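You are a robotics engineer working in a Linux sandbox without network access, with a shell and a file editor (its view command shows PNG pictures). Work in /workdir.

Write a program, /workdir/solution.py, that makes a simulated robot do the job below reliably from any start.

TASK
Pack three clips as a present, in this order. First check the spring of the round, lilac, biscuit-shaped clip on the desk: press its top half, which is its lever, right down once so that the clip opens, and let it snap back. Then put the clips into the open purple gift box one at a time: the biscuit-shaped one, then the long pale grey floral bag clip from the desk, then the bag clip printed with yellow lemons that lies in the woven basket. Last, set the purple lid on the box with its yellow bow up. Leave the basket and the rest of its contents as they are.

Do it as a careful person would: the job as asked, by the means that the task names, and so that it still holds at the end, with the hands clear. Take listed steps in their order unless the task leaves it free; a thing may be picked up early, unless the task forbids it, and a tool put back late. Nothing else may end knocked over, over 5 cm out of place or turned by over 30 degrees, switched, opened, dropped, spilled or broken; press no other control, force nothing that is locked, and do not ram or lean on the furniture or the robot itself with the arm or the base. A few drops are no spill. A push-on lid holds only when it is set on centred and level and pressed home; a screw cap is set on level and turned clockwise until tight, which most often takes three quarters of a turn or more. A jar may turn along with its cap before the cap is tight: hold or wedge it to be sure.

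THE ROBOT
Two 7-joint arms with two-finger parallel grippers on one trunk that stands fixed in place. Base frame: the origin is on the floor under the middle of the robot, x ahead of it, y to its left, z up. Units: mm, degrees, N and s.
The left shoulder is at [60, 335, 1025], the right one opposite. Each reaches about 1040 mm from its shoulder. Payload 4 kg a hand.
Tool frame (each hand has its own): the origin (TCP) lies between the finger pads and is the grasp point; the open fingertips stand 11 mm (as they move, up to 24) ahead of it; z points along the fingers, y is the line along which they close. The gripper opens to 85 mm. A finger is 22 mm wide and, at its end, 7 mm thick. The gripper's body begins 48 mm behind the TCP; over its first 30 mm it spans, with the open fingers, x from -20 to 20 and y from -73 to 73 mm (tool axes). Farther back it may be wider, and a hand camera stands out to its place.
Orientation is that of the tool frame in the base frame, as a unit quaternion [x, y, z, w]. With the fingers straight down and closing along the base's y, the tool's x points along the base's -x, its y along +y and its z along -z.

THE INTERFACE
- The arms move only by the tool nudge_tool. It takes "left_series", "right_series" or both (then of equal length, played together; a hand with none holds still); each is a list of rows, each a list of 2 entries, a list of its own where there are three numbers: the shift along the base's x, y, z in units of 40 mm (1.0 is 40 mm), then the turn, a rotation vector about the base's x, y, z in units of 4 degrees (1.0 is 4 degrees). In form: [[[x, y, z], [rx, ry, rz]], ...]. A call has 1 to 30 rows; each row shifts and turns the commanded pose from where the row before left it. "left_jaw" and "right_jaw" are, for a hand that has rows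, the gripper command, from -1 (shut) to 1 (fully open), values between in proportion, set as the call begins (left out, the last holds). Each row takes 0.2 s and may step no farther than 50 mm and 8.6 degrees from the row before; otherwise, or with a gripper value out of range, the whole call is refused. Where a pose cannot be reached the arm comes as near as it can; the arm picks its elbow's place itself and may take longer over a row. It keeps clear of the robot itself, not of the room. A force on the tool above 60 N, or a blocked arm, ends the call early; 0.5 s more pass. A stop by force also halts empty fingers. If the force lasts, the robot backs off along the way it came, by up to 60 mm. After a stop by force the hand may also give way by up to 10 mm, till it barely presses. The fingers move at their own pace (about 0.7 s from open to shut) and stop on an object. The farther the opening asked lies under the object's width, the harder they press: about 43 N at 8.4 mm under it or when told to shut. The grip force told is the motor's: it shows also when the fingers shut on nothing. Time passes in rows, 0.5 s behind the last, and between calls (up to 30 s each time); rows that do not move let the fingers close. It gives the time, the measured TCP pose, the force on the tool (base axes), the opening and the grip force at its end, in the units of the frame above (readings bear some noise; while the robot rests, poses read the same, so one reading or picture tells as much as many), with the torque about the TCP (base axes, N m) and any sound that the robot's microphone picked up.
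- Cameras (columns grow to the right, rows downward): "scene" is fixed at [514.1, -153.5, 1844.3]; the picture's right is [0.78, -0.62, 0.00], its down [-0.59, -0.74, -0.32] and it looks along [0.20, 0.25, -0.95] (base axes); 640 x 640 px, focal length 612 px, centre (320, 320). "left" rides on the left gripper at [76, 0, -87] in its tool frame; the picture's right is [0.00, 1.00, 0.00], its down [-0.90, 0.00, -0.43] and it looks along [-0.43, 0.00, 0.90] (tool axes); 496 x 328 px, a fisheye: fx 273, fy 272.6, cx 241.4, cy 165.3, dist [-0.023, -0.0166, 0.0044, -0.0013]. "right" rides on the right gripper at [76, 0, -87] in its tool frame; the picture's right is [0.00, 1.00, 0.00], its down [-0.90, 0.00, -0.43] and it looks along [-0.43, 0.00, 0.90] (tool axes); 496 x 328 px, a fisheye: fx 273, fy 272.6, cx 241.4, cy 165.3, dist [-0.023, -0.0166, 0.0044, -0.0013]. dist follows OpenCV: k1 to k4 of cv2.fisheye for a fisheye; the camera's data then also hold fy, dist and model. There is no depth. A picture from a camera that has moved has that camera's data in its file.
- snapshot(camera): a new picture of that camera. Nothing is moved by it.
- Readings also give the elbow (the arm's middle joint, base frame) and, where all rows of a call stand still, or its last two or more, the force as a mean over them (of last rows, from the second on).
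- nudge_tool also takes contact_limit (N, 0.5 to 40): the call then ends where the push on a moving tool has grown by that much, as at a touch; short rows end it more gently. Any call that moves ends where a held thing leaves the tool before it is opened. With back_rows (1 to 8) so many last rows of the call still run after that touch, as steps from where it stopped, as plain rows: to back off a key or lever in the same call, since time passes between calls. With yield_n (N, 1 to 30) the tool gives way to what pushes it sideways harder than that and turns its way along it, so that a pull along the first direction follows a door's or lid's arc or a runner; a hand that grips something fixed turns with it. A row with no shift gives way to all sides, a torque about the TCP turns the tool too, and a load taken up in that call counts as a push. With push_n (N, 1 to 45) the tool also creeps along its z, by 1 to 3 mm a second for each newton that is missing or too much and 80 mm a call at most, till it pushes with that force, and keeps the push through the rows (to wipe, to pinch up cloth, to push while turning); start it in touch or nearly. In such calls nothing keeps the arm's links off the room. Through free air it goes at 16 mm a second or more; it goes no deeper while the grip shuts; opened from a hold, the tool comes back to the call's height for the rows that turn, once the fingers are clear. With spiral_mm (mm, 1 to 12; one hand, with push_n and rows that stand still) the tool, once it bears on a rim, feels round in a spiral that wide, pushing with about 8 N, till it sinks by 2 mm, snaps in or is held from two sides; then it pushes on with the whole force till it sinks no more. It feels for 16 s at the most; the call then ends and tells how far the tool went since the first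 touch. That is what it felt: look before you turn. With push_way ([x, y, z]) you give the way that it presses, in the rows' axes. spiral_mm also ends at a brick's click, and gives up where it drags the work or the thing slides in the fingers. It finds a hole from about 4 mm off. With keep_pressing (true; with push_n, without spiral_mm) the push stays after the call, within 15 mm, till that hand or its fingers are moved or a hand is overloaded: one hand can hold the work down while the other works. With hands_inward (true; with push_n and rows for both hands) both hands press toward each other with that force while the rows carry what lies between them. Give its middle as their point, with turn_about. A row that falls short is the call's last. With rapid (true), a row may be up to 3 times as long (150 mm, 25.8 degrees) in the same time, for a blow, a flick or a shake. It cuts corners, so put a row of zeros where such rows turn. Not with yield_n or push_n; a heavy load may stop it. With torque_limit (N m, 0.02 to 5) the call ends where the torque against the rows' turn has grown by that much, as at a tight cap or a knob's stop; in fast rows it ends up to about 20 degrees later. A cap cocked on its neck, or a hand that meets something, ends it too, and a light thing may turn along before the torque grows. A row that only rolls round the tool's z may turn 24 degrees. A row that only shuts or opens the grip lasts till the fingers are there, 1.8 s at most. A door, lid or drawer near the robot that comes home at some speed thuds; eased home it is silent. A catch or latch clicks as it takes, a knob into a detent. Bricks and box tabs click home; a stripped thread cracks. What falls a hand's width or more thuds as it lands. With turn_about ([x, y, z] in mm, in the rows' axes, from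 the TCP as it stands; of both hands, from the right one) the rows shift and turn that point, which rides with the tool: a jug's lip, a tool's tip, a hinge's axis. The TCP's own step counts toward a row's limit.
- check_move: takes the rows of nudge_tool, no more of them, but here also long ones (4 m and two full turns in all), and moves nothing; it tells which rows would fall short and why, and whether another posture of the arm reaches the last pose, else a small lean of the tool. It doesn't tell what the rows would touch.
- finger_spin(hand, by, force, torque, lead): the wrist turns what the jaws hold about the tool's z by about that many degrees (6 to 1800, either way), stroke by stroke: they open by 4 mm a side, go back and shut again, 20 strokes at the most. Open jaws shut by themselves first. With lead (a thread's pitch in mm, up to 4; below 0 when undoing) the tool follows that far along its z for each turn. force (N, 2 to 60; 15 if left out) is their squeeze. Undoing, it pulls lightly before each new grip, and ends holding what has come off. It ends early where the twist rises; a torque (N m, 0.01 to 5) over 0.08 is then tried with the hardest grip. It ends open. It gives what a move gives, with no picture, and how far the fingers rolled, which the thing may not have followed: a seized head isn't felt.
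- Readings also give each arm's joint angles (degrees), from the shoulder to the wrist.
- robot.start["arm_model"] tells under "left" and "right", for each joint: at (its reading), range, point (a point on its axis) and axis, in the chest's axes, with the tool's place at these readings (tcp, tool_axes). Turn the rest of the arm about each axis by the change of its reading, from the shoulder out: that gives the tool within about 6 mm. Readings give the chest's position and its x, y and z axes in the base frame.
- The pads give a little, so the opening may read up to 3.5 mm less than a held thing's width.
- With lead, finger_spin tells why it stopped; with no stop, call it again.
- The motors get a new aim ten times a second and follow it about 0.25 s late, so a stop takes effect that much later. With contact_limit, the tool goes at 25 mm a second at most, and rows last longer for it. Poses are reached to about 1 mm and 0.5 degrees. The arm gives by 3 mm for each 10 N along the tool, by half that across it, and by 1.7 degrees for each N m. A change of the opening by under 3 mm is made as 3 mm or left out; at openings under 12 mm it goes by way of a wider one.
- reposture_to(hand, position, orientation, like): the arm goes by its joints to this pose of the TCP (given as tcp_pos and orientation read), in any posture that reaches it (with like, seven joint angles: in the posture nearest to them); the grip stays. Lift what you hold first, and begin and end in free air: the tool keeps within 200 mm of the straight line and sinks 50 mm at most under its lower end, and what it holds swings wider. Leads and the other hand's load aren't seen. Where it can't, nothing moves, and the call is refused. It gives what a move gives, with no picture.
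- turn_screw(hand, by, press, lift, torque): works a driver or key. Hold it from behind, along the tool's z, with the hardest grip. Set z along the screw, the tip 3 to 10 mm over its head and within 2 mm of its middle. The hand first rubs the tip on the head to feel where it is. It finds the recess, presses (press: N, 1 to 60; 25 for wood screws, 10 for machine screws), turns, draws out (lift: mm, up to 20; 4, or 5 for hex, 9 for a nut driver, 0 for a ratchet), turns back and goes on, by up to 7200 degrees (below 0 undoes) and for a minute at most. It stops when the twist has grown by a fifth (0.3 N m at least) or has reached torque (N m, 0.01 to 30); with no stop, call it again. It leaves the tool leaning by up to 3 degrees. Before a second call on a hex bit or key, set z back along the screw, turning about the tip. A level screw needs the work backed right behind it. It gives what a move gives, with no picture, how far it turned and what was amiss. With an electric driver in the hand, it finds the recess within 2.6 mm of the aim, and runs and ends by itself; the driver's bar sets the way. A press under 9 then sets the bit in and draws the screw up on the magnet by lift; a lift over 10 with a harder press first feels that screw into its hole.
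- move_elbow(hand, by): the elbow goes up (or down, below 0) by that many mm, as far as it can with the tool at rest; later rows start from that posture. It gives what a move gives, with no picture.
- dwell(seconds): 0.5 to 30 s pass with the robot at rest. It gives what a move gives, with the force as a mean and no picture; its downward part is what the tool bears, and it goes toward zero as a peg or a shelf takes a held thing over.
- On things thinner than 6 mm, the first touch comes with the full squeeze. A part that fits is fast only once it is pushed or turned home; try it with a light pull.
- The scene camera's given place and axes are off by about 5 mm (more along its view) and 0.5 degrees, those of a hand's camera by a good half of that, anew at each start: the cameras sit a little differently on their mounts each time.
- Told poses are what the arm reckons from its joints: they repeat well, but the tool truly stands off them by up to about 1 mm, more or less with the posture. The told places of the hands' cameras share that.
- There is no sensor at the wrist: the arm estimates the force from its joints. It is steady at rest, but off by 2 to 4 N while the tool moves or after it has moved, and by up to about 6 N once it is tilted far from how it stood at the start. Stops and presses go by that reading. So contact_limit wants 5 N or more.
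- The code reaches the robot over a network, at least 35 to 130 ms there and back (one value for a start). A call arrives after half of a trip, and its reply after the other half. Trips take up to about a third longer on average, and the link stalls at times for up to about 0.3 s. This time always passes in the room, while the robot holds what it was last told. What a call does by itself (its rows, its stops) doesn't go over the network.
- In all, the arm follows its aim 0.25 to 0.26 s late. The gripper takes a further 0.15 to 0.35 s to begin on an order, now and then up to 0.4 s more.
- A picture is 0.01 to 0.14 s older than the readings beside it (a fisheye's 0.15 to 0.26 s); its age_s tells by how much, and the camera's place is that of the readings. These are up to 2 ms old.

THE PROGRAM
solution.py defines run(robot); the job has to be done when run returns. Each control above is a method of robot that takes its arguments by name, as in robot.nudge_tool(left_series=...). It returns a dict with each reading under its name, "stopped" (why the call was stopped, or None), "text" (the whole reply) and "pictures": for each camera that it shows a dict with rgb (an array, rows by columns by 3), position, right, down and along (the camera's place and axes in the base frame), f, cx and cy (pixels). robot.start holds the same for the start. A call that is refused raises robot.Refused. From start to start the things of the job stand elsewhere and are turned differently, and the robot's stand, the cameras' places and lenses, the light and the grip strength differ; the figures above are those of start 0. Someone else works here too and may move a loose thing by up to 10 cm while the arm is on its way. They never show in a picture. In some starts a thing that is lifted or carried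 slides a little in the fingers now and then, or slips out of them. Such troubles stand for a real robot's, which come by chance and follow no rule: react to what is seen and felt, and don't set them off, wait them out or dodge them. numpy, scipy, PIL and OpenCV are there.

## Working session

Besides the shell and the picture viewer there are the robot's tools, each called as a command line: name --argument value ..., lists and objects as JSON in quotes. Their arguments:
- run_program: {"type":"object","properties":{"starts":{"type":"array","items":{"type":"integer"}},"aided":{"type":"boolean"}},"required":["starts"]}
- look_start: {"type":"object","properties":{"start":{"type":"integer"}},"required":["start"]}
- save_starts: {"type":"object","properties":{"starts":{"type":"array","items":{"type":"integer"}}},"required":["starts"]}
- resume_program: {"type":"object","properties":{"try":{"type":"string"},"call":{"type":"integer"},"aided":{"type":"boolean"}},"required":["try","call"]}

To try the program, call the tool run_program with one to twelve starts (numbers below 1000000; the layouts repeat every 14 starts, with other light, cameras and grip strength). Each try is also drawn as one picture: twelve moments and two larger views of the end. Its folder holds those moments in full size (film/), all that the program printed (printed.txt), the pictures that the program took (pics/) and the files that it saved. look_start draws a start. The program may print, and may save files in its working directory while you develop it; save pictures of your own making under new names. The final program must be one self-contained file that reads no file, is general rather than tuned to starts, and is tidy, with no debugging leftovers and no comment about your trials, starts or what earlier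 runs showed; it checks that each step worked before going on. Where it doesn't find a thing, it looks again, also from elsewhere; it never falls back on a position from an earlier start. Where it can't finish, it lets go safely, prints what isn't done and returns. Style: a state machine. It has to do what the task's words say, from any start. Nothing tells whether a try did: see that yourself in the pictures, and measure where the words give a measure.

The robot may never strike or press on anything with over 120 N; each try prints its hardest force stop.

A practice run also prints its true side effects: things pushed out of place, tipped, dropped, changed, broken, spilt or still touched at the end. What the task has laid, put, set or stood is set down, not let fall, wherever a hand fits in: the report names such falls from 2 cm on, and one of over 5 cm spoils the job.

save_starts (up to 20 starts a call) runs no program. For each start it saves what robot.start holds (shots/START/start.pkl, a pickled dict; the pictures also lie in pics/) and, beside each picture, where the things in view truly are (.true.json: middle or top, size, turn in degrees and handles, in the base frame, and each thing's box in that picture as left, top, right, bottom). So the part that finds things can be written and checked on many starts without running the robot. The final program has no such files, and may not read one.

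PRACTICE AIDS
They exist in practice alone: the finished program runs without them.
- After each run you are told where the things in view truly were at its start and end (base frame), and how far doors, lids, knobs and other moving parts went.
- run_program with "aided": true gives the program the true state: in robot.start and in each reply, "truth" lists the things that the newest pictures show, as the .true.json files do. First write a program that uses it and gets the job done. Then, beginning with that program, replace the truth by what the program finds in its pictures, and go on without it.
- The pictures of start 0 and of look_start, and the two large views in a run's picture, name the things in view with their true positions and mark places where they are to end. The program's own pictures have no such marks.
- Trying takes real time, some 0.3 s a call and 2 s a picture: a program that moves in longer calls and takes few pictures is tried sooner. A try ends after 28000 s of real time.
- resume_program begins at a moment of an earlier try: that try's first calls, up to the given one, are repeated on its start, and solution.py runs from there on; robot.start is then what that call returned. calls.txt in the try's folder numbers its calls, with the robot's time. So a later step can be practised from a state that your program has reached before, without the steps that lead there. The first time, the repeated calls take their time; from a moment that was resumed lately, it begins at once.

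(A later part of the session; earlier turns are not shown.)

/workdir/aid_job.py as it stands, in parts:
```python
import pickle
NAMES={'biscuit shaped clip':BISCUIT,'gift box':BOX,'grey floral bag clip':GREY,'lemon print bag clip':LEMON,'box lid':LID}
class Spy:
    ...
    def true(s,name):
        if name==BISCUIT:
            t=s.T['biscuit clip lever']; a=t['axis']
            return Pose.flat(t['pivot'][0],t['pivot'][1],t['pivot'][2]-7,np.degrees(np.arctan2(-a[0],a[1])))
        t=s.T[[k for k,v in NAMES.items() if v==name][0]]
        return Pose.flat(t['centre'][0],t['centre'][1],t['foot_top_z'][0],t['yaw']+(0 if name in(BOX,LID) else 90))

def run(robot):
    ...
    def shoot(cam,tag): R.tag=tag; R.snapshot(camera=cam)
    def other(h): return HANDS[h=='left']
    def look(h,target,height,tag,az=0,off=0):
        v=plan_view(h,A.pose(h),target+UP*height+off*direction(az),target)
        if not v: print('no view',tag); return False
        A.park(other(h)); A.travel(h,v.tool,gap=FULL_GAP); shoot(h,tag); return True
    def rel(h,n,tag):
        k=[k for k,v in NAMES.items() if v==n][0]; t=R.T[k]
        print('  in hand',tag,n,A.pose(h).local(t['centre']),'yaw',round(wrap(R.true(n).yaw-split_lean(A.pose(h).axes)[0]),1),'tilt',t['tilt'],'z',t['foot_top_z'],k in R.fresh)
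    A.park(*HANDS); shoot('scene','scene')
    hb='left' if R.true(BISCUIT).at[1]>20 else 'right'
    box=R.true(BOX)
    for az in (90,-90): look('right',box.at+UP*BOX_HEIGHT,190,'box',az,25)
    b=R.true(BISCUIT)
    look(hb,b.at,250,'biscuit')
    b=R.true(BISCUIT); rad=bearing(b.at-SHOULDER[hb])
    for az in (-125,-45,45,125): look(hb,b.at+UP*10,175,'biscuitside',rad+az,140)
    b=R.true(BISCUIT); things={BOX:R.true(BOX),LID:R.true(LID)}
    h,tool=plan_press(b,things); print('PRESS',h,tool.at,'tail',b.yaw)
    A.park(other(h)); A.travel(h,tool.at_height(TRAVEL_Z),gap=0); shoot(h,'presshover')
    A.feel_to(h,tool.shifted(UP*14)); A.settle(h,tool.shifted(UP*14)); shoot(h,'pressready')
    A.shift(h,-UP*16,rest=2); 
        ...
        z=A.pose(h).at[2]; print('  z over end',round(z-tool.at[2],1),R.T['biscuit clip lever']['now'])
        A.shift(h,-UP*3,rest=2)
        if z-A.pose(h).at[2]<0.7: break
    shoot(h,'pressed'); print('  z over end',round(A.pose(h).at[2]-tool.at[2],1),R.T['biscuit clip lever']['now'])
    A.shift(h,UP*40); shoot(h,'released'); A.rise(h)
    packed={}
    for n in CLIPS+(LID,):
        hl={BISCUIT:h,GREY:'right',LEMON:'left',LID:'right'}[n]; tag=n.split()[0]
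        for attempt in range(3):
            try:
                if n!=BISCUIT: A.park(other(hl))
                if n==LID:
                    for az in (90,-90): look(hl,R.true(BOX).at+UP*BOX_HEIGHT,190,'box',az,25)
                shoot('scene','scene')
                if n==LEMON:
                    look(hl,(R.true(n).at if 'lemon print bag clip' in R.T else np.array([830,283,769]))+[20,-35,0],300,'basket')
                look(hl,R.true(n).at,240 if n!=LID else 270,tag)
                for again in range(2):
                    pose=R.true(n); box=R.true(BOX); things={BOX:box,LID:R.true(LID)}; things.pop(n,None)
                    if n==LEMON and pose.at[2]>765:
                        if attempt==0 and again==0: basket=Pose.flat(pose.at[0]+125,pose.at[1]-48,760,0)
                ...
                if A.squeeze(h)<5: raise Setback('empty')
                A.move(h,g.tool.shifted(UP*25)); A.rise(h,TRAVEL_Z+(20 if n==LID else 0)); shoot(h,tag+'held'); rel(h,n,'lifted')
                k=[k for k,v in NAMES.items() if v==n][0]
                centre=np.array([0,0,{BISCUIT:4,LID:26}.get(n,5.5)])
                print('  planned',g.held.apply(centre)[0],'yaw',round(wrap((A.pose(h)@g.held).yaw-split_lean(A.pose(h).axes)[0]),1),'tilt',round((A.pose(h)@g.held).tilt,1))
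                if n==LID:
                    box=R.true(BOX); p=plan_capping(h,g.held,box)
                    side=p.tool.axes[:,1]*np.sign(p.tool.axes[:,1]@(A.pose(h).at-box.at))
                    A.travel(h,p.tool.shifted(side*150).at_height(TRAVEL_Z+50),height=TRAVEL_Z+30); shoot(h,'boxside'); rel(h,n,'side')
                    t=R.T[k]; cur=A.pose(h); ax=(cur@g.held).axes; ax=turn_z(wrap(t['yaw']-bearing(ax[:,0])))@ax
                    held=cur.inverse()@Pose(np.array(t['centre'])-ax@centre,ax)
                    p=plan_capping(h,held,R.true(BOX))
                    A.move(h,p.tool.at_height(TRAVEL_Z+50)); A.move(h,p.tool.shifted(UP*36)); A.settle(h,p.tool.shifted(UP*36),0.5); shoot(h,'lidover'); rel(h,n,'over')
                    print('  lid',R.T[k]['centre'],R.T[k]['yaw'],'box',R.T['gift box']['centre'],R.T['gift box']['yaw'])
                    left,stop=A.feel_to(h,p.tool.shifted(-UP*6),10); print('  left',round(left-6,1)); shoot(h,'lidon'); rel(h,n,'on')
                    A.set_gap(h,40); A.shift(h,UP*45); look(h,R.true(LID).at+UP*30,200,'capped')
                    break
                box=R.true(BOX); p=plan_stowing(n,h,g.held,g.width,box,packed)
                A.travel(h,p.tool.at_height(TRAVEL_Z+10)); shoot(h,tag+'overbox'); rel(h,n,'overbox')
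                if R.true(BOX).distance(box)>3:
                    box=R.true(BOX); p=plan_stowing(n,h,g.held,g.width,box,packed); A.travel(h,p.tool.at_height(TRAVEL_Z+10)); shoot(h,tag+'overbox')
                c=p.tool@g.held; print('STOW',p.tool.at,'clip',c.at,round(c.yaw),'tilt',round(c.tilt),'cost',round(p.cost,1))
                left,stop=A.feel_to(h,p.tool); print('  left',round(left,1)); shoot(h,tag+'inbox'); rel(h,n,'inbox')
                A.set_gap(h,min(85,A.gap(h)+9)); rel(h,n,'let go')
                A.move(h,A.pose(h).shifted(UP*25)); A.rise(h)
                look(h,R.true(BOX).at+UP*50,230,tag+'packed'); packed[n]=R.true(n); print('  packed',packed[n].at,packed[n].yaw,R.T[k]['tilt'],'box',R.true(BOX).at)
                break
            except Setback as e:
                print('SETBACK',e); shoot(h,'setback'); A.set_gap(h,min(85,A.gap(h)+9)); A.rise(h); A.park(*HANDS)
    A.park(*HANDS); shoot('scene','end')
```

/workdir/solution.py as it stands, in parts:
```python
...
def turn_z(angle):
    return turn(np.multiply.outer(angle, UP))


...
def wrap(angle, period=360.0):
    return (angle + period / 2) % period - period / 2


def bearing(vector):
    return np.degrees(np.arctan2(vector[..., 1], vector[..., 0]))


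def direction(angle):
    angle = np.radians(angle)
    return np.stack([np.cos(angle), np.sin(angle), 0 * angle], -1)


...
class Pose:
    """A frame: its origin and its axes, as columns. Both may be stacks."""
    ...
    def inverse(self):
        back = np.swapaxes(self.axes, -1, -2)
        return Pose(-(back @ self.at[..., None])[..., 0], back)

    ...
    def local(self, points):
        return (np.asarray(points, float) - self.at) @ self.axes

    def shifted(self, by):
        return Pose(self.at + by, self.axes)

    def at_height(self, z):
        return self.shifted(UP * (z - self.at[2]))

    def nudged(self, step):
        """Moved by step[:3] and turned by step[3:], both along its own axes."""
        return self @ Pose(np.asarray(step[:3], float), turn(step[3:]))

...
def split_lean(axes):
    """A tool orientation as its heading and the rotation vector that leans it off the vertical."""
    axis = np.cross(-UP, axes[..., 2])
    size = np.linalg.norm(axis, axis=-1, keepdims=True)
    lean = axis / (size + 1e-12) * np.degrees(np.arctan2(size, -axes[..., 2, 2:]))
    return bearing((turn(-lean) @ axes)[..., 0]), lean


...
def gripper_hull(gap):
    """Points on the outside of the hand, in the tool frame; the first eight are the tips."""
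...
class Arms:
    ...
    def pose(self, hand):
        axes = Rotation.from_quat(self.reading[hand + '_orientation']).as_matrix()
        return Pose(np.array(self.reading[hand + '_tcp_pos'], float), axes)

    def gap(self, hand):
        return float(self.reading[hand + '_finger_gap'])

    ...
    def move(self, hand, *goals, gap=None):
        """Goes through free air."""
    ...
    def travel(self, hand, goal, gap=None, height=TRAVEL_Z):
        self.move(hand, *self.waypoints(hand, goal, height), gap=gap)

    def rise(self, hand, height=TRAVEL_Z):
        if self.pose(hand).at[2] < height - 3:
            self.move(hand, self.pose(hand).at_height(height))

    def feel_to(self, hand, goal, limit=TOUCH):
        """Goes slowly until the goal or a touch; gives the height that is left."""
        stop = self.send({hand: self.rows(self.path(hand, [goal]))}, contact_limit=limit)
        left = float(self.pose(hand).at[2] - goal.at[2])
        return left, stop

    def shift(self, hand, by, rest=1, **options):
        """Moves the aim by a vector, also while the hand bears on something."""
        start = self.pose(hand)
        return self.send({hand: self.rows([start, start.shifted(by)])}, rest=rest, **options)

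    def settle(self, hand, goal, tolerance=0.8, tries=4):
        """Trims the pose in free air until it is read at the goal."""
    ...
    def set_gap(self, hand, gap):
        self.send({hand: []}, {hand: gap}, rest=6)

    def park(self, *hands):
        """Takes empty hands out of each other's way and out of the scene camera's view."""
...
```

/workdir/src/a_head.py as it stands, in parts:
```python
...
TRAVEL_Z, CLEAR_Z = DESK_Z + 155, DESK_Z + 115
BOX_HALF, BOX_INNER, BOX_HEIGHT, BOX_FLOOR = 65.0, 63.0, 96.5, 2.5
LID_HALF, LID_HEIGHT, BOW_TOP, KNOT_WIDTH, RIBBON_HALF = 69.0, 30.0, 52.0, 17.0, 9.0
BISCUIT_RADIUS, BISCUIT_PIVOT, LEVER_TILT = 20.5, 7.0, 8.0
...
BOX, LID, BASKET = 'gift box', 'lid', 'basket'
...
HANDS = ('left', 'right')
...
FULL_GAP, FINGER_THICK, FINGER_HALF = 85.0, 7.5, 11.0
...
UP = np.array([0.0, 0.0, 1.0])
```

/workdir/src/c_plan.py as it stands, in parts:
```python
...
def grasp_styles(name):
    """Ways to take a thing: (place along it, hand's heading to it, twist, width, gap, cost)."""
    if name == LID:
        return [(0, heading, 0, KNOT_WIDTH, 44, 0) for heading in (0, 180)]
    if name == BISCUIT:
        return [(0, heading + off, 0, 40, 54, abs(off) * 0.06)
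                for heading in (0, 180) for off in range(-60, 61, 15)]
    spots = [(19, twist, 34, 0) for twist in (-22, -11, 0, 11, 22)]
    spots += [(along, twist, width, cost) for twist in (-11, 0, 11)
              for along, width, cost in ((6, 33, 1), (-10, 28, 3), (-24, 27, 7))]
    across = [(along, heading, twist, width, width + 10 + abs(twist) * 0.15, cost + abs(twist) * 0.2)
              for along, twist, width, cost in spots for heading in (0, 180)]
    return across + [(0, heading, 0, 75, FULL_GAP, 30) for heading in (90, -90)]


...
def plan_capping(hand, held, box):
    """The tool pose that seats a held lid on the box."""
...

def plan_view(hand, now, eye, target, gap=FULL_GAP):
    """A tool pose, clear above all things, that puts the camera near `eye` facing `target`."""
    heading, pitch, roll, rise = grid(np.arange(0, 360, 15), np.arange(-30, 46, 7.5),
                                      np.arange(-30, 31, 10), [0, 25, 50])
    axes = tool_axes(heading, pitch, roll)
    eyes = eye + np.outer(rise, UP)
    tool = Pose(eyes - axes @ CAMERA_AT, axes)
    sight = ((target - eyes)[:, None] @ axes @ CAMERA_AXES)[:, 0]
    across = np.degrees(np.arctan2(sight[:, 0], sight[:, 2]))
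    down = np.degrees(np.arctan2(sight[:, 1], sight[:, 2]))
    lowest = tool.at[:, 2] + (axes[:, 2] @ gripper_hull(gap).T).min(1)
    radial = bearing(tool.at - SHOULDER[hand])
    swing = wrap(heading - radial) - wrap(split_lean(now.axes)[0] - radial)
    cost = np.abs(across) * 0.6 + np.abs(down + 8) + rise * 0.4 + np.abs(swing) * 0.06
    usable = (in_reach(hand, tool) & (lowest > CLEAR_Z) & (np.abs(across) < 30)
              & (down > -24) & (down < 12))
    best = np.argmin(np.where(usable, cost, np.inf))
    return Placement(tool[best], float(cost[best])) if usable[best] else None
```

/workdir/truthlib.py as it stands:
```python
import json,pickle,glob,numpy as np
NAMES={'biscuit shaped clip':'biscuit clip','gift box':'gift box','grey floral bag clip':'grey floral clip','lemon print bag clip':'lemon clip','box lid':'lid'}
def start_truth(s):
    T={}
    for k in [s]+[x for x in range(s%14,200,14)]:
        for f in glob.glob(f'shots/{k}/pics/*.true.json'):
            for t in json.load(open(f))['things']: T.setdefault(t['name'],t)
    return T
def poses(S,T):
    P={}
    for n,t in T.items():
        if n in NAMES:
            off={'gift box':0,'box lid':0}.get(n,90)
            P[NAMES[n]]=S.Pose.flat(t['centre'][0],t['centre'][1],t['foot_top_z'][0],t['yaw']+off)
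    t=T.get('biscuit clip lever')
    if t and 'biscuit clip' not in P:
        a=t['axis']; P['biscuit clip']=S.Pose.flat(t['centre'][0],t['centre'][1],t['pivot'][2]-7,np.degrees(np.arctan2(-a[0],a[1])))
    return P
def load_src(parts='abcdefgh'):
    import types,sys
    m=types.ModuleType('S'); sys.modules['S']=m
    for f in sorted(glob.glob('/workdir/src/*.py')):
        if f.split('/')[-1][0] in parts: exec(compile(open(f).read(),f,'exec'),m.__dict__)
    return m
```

View /workdir/tmp/a.png

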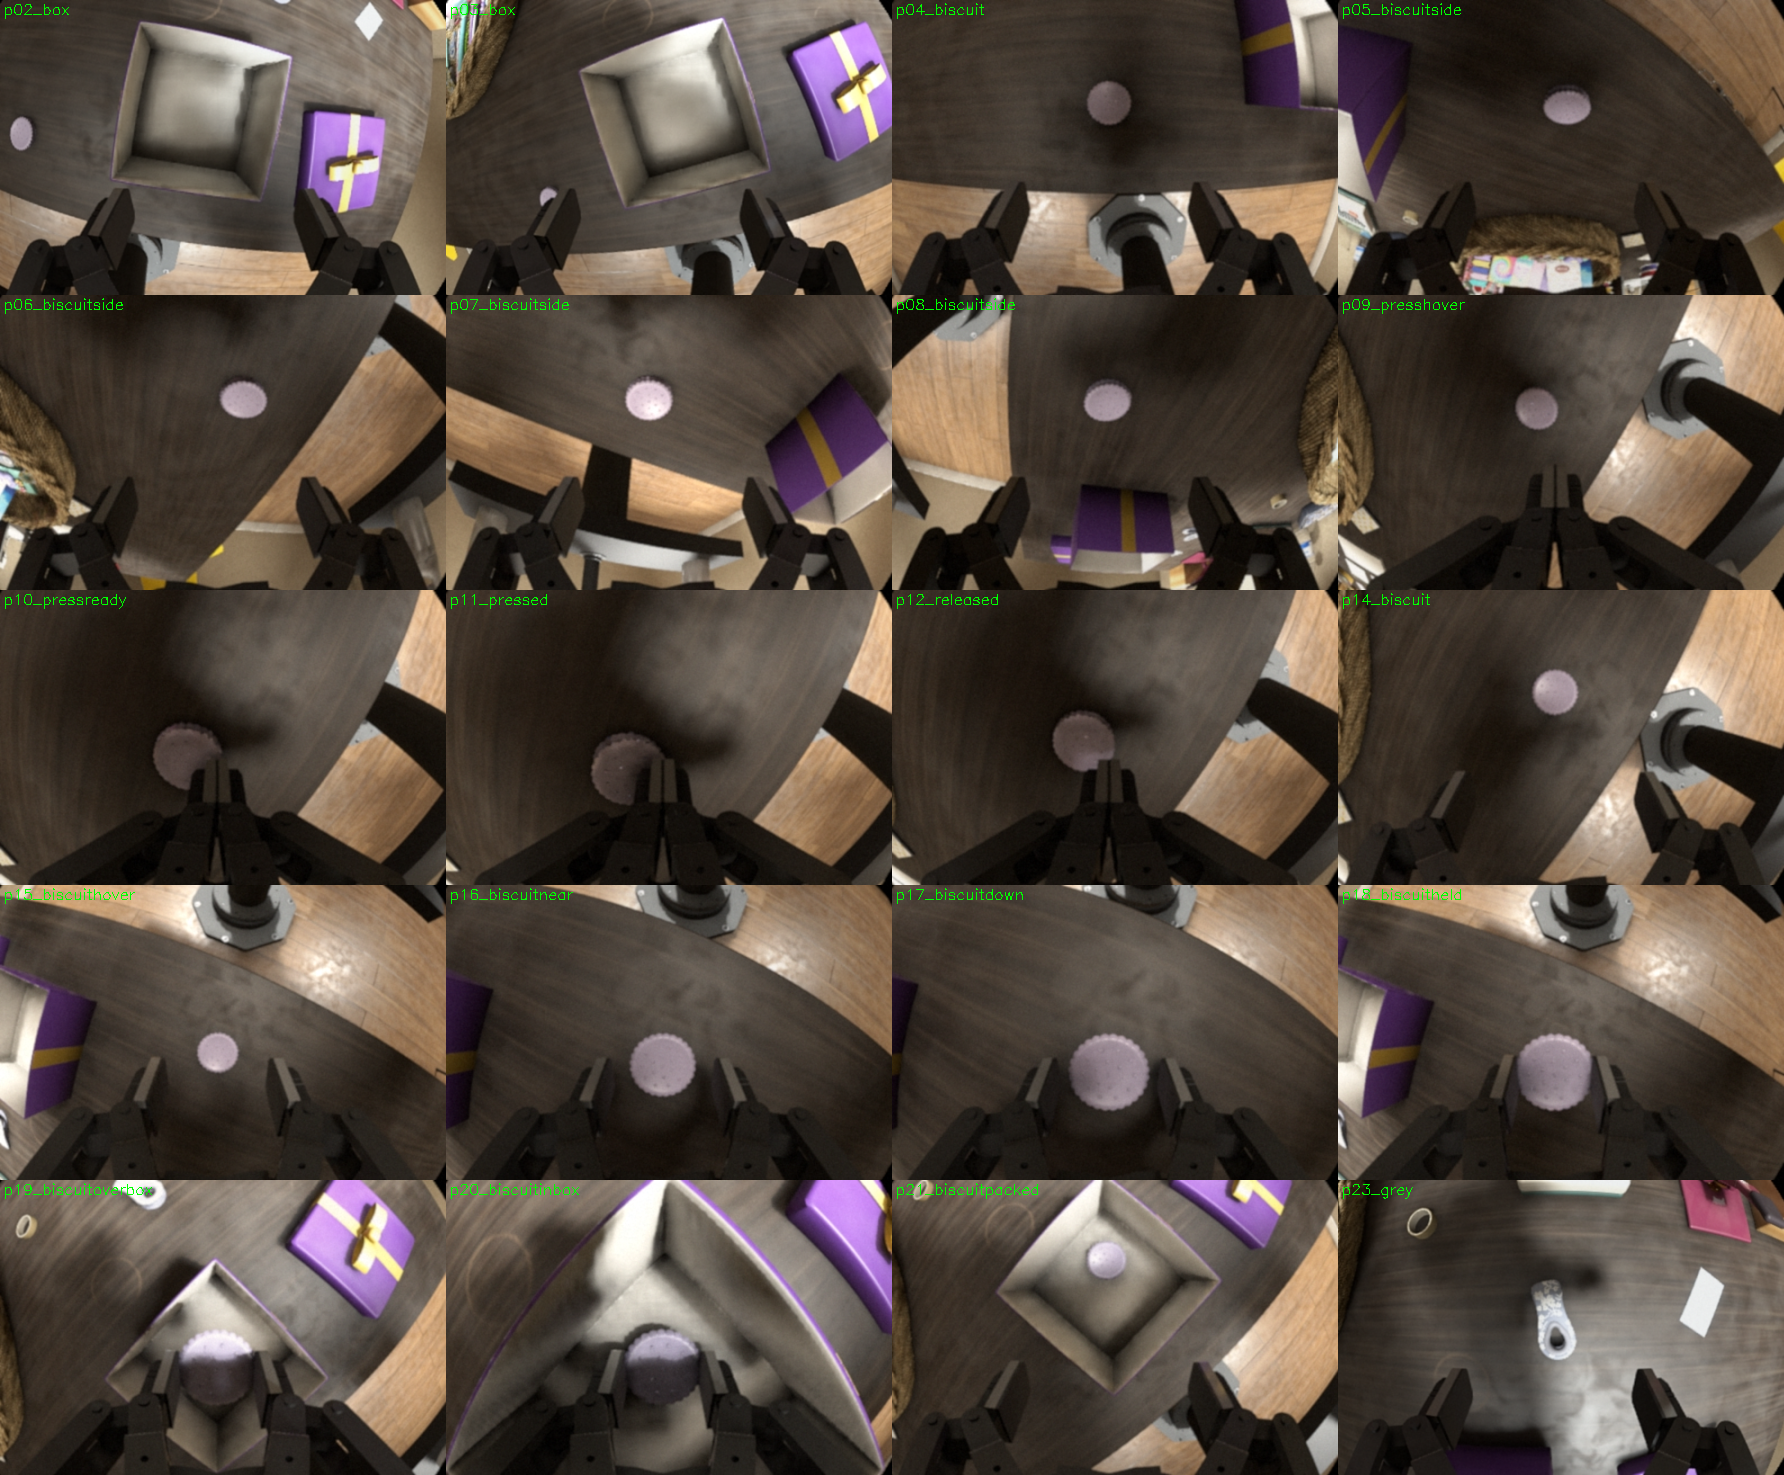

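View /workdir/tmp/b.png

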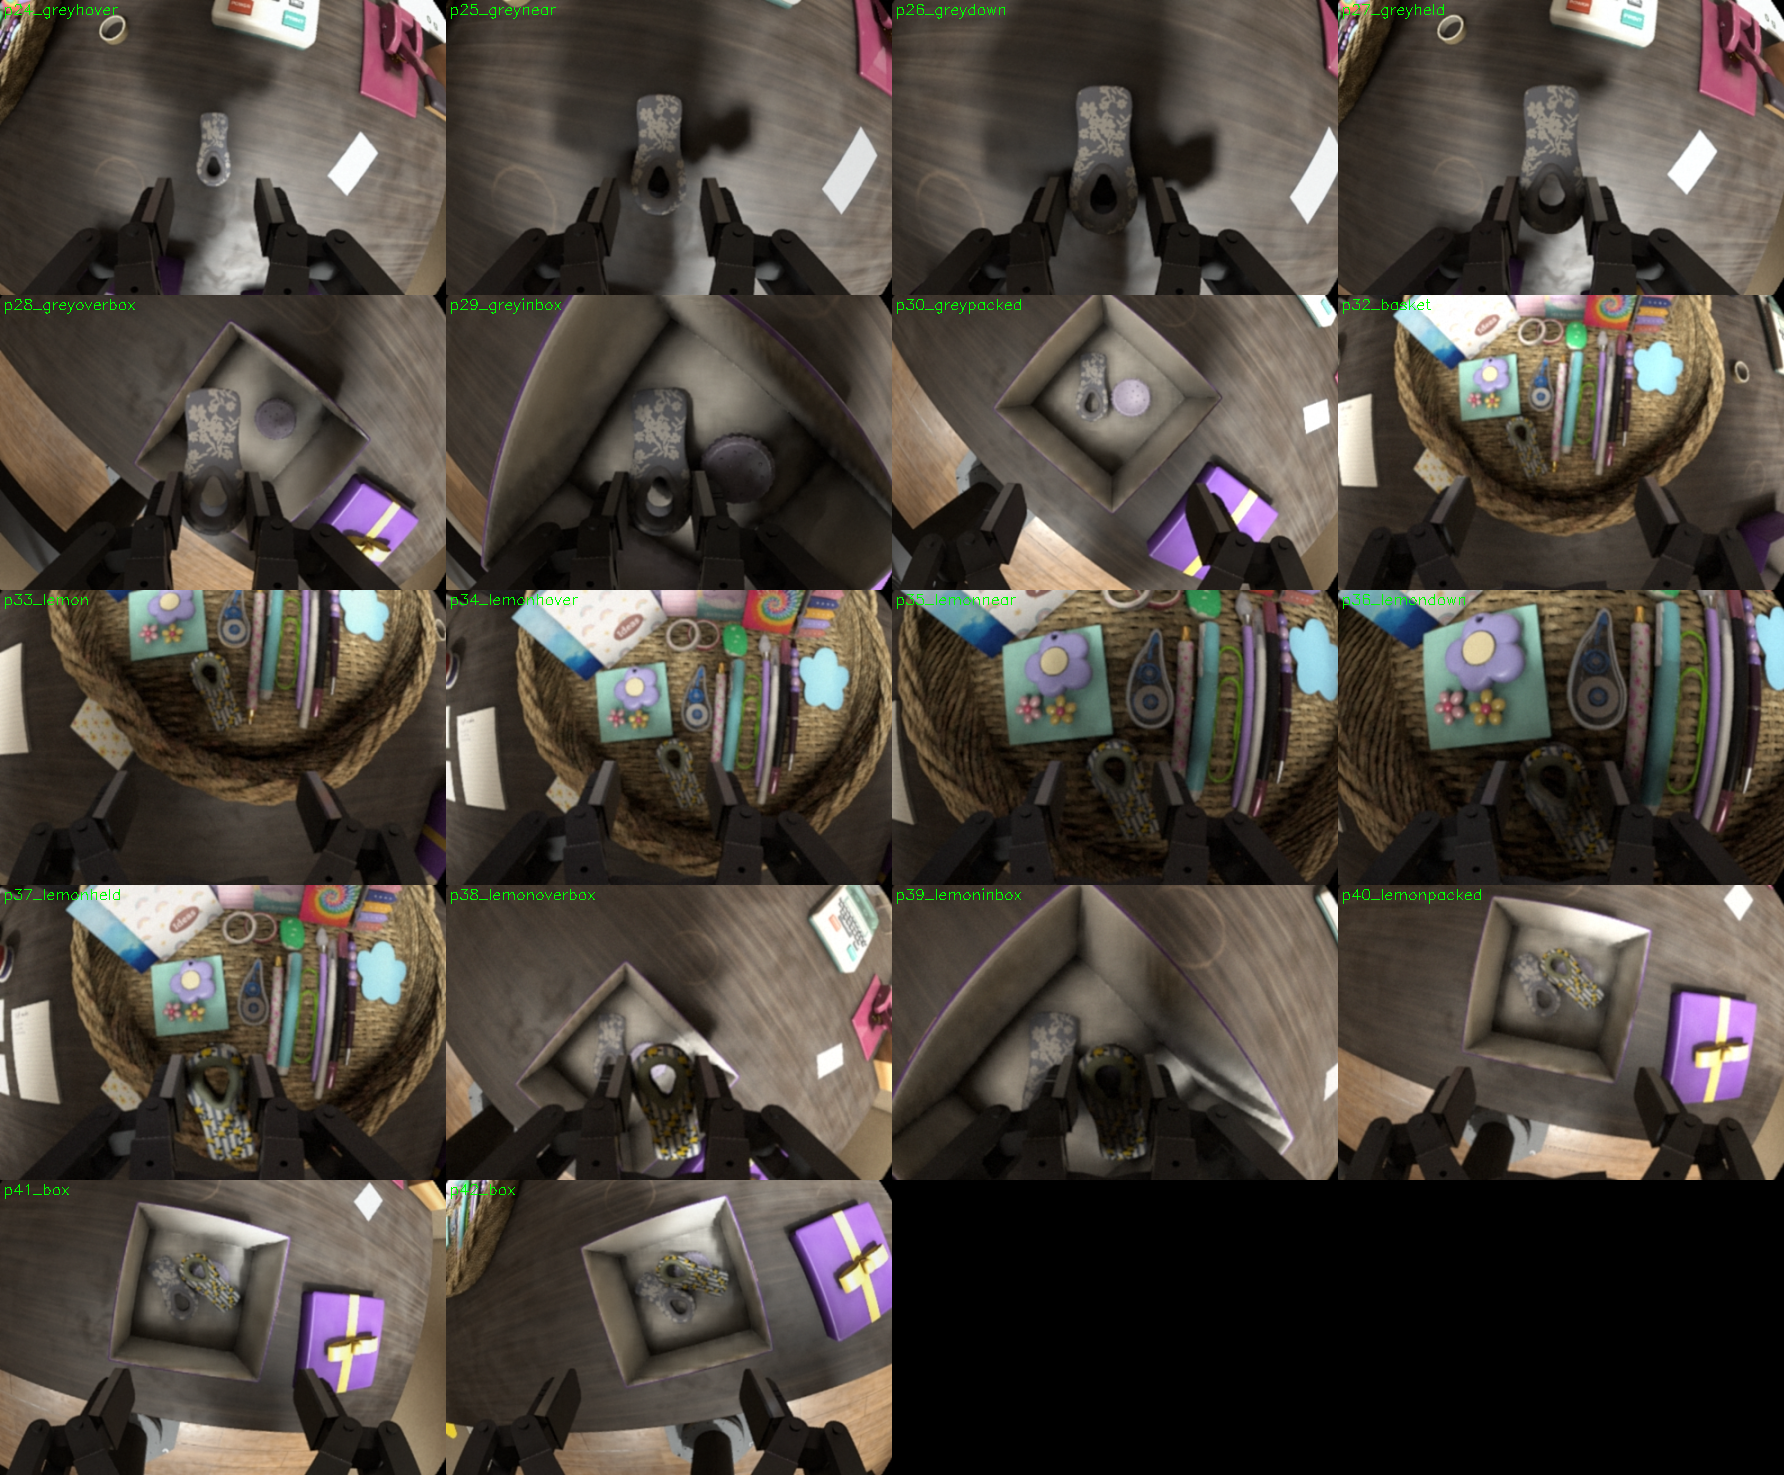

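View /workdir/tmp/c.png

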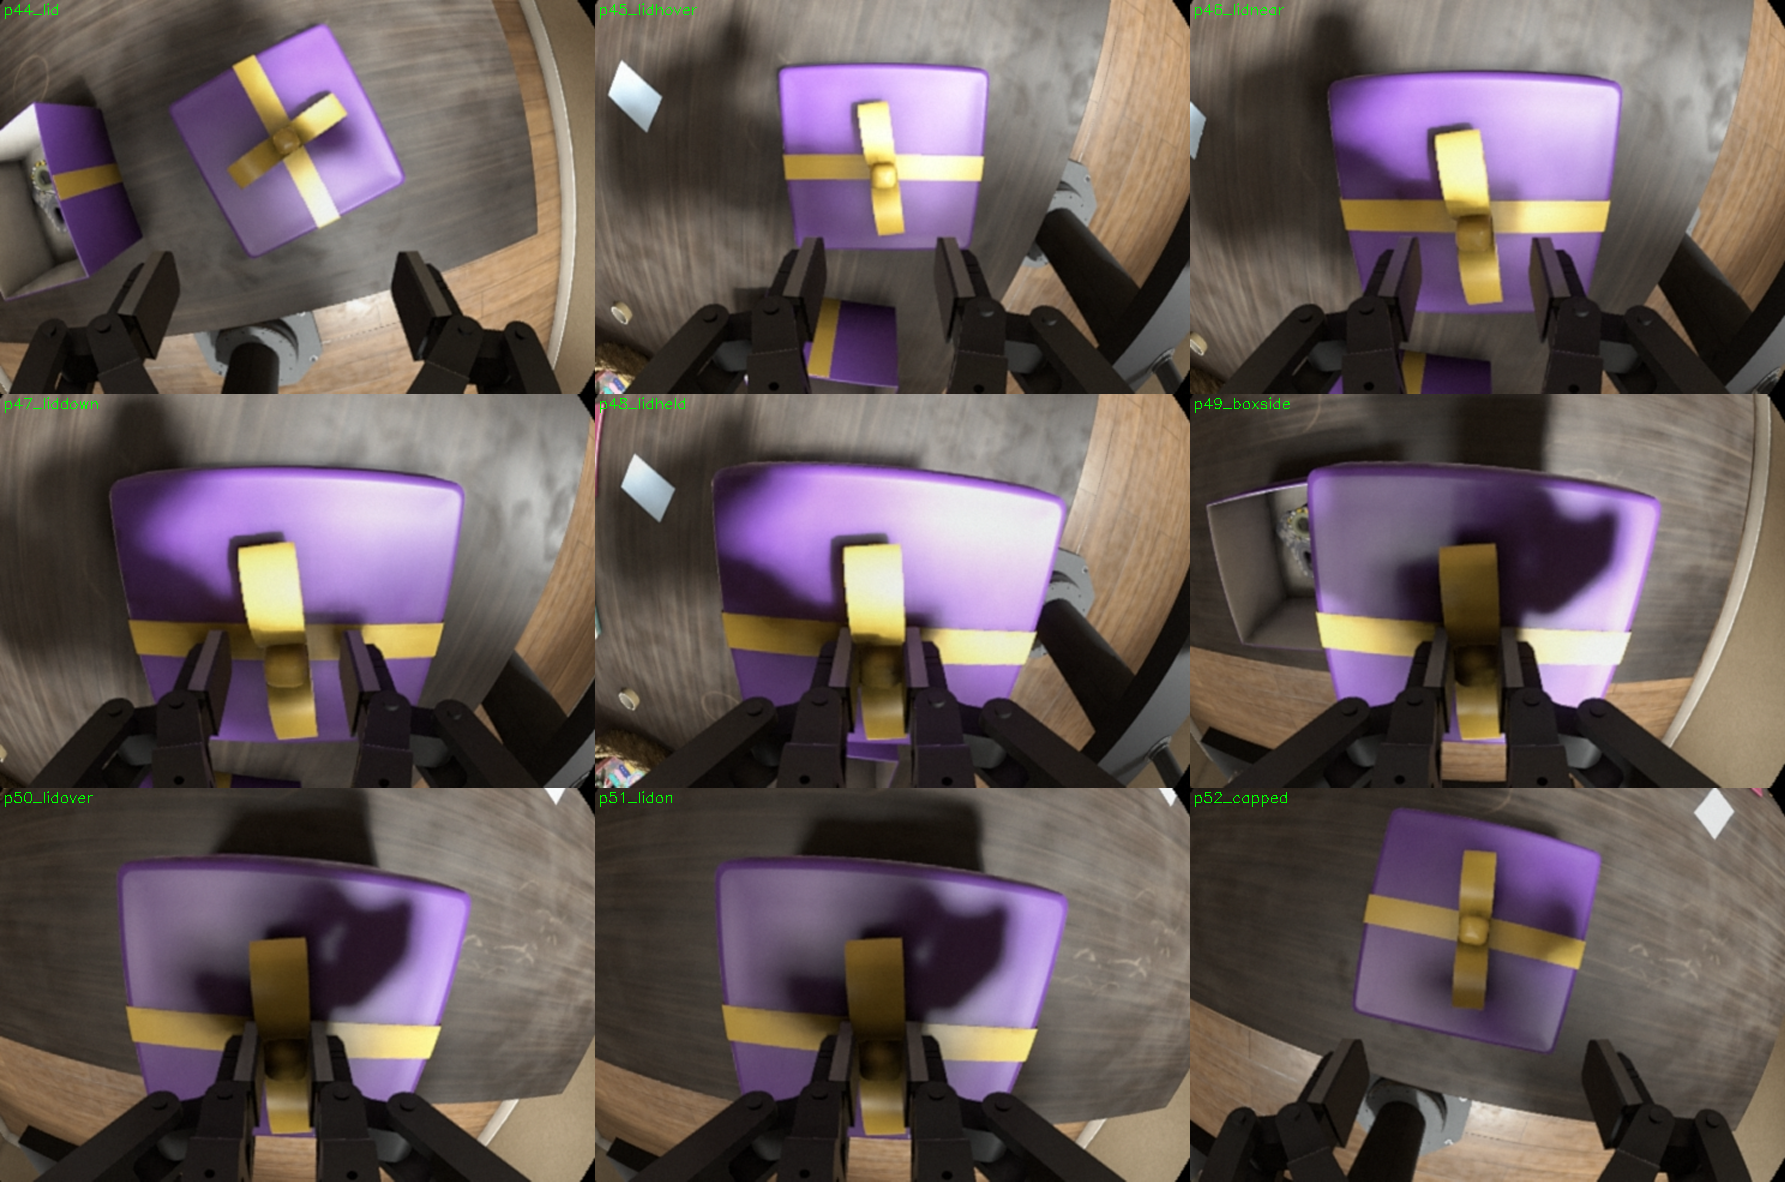

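```bash
cd /workdir && python3 - <<'E'
import re
s=open('src/a_head.py').read()
s=s.replace("65.0, 63.0, 96.5, 2.5","65.0, 63.0, 96.5, 4.0")
s=s.replace("LID_HALF, LID_HEIGHT, BOW_TOP, KNOT_WIDTH, RIBBON_HALF = 69.0, 30.0, 52.0, 17.0, 9.0","LID_HALF, LID_HEIGHT, RIBBON_HALF = 69.0, 30.0, 9.0\nBOW_TOP, BOW_SKEW, KNOT_WIDTH = 52.0, 5.0, 17.0")
open('src/a_head.py','w').write(s)
s=open('src/c_plan.py').read()
s=s.replace("return [(0, heading, 0, KNOT_WIDTH, 44, 0) for heading in (0, 180)]","return [(0, heading + BOW_SKEW, 0, KNOT_WIDTH, 44, 0) for heading in (0, 180)]")
s=s.replace("def plan_view(hand, now, eye, target, gap=FULL_GAP):","def plan_view(hand, now, eye, target, wanted_swing=None):")
s=s.replace("gripper_hull(gap).T).min(1)\n    radial","gripper_hull(FULL_GAP).T).min(1)\n    radial")
s=s.replace("""    swing = wrap(heading - radial) - wrap(split_lean(now.axes)[0] - radial)
    cost = np.abs(across) * 0.6 + np.abs(down + 8) + rise * 0.4 + np.abs(swing) * 0.06
""","""    swing = wrap(heading - radial)
    cost = np.abs(across) * 0.6 + np.abs(down + 8) + rise * 0.4
    if wanted_swing is None:
        cost += np.abs(swing - wrap(split_lean(now.axes)[0] - radial)) * 0.06
    else:
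        cost += np.abs(swing - wanted_swing) * 0.5
""")
open('src/c_plan.py','w').write(s)
s=open('aid_job.py').read()
s=s.replace("def look(h,target,height,tag,az=0,off=0):\n        v=plan_view(h,A.pose(h),target+UP*height+off*direction(az),target)","def look(h,target,height,tag,az=0,off=0,swing=None):\n        v=plan_view(h,A.pose(h),target+UP*height+off*direction(az),target,swing)")
s=s.replace("""    for az in (90,-90): look('right',box.at+UP*BOX_HEIGHT,190,'box',az,25)
""","""    for hh in sorted(HANDS,key=lambda x:x==hb):
        for sw in (-80,0,80): look(hh,R.true(BOX).at+UP*BOX_HEIGHT,190 if sw else 150,'box',swing=sw)
""")
s=s.replace("    A.park(*HANDS); shoot('scene','scene')\n    hb","""    bx=R.T['gift box']['centre'] if 'gift box' in R.T else R.T['box lid']['centre']
    key='gift box' if 'gift box' in R.T else 'box lid'
    lay=min(TABLE,key=lambda T:np.linalg.norm(np.array(T[key]['centre'])-bx))
    for k,v in lay.items(): R.T.setdefault(k,v)
    rng=np.random.default_rng(int(abs(robot.start['pictures']['scene']['position'][0])*10))
    A.park(*HANDS); shoot('scene','scene')
    hb""")
s=s.replace("for az in (90,-90): look(hl,R.true(BOX).at+UP*BOX_HEIGHT,190,'box',az,25)","look(hl,R.true(BOX).at+UP*BOX_HEIGHT,170,'box',swing=0)")
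old=s[s.index("                    A.travel(h,p.tool.shifted(side*150)"):s.index("                    A.set_gap(h,40); A.shift")]
new='''                    A.travel(h,p.tool.shifted(side*200).at_height(TRAVEL_Z+60),height=TRAVEL_Z+30); shoot(h,'boxside'); rel(h,n,'side')
                    A.move(h,p.tool.shifted(-side*200).at_height(TRAVEL_Z+60)); shoot(h,'boxside')
                    for trial in range(4):
                        t=R.T[k]; cur=A.pose(h); ax=(cur@g.held).axes; ax=turn_z(wrap(t['yaw']-bearing(ax[:,0])))@ax
                        held=cur.inverse()@Pose(np.array(t['centre'])-ax@centre,ax)
                        bb=R.true(BOX)
                        if trial<2: bb=bb.nudged([*(rng.uniform(1.5,4.5)*direction(rng.uniform(0,360))),0,0,rng.uniform(-2,2)])
                        p=plan_capping(h,held,bb)
                        A.move(h,p.tool.at_height(TRAVEL_Z+50)); A.move(h,p.tool.shifted(UP*36)); A.settle(h,p.tool.shifted(UP*36),0.5); shoot(h,'lidover'); rel(h,n,'over')
                        print('  CAP lid in box frame',R.true(BOX).local(R.T[k]['centre']),'yaw',wrap(R.T[k]['yaw']-R.T['gift box']['yaw'],90),'tilt',R.T[k]['tilt'],'box',R.T['gift box']['centre'])
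                        left,stop=A.feel_to(h,p.tool.shifted(-UP*6),10); shoot(h,'lidon'); print('  CAP left',round(left-6,1),R.true(BOX).local(R.T[k]['centre']),'tilt',R.T[k]['tilt'],'box',R.T['gift box']['centre']); rel(h,n,'on')
                        if left-6<5 and trial>0: break
                        A.shift(h,UP*45); shoot(h,'lidup'); print('  box z',R.T['gift box']['foot_top_z'])
'''
s=s.replace(old,new)
s=s.replace("for attempt in range(3):","for attempt in range(4):")
s=s.replace("print('SETBACK',e); shoot(h,'setback'); A.set_gap(h,min(85,A.gap(h)+9)); A.rise(h); A.park(*HANDS)","print('SETBACK',e); shoot(h,'setback'); A.set_gap(h,min(85,A.gap(h)+9)); A.rise(h); A.park(*HANDS); shoot('scene','lost'); print('  now',R.T[[k for k,v in NAMES.items() if v==n][0]])")
open('aid_job.py','w').write(s)
from truthlib import *
T=[start_truth(s) for s in range(14)]
for s,t in enumerate(T): print(s,[k for k in list(NAMES)+['biscuit clip lever'] if k not in t])
for s,xy in((10,(880,283)),(11,(830,333))):
    if 'lemon print bag clip' not in T[s]:
        t=dict(T[0]['lemon print bag clip']); t['centre']=[*xy,775]; T[s]['lemon print bag clip']=t
keep=('centre','yaw','foot_top_z','axis','pivot','tilt','now')
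open('aid_table.py','w').write('TABLE='+repr([{n:{k:v for k,v in t.items() if k in keep} for n,t in TT.items()} for TT in T])+'\n')
E
cat src/[abcd]_*.py aid_table.py aid_job.py > solution.py; python3 -c "import solution"; grep -o "lemon print bag clip': {[^}]*}" aid_table.py | head -3
```

```text
0 []
1 []
2 []
3 []
4 []
5 []
6 []
7 []
8 ['biscuit shaped clip']
9 ['biscuit shaped clip']
10 ['lemon print bag clip']
11 ['lemon print bag clip']
12 ['biscuit shaped clip']
13 []
lemon print bag clip': {'centre': [880.0, 333.0, 775.0], 'yaw': -69.0, 'tilt': 0, 'foot_top_z': [769.0, 780.0]}
lemon print bag clip': {'centre': [780.0, 333.0, 775.0], 'yaw': -69.0, 'tilt': 0, 'foot_top_z': [769.0, 780.0]}
lemon print bag clip': {'centre': [880.0, 333.0, 775.0], 'yaw': -69.0, 'tilt': 0, 'foot_top_z': [769.0, 780.0]}
```

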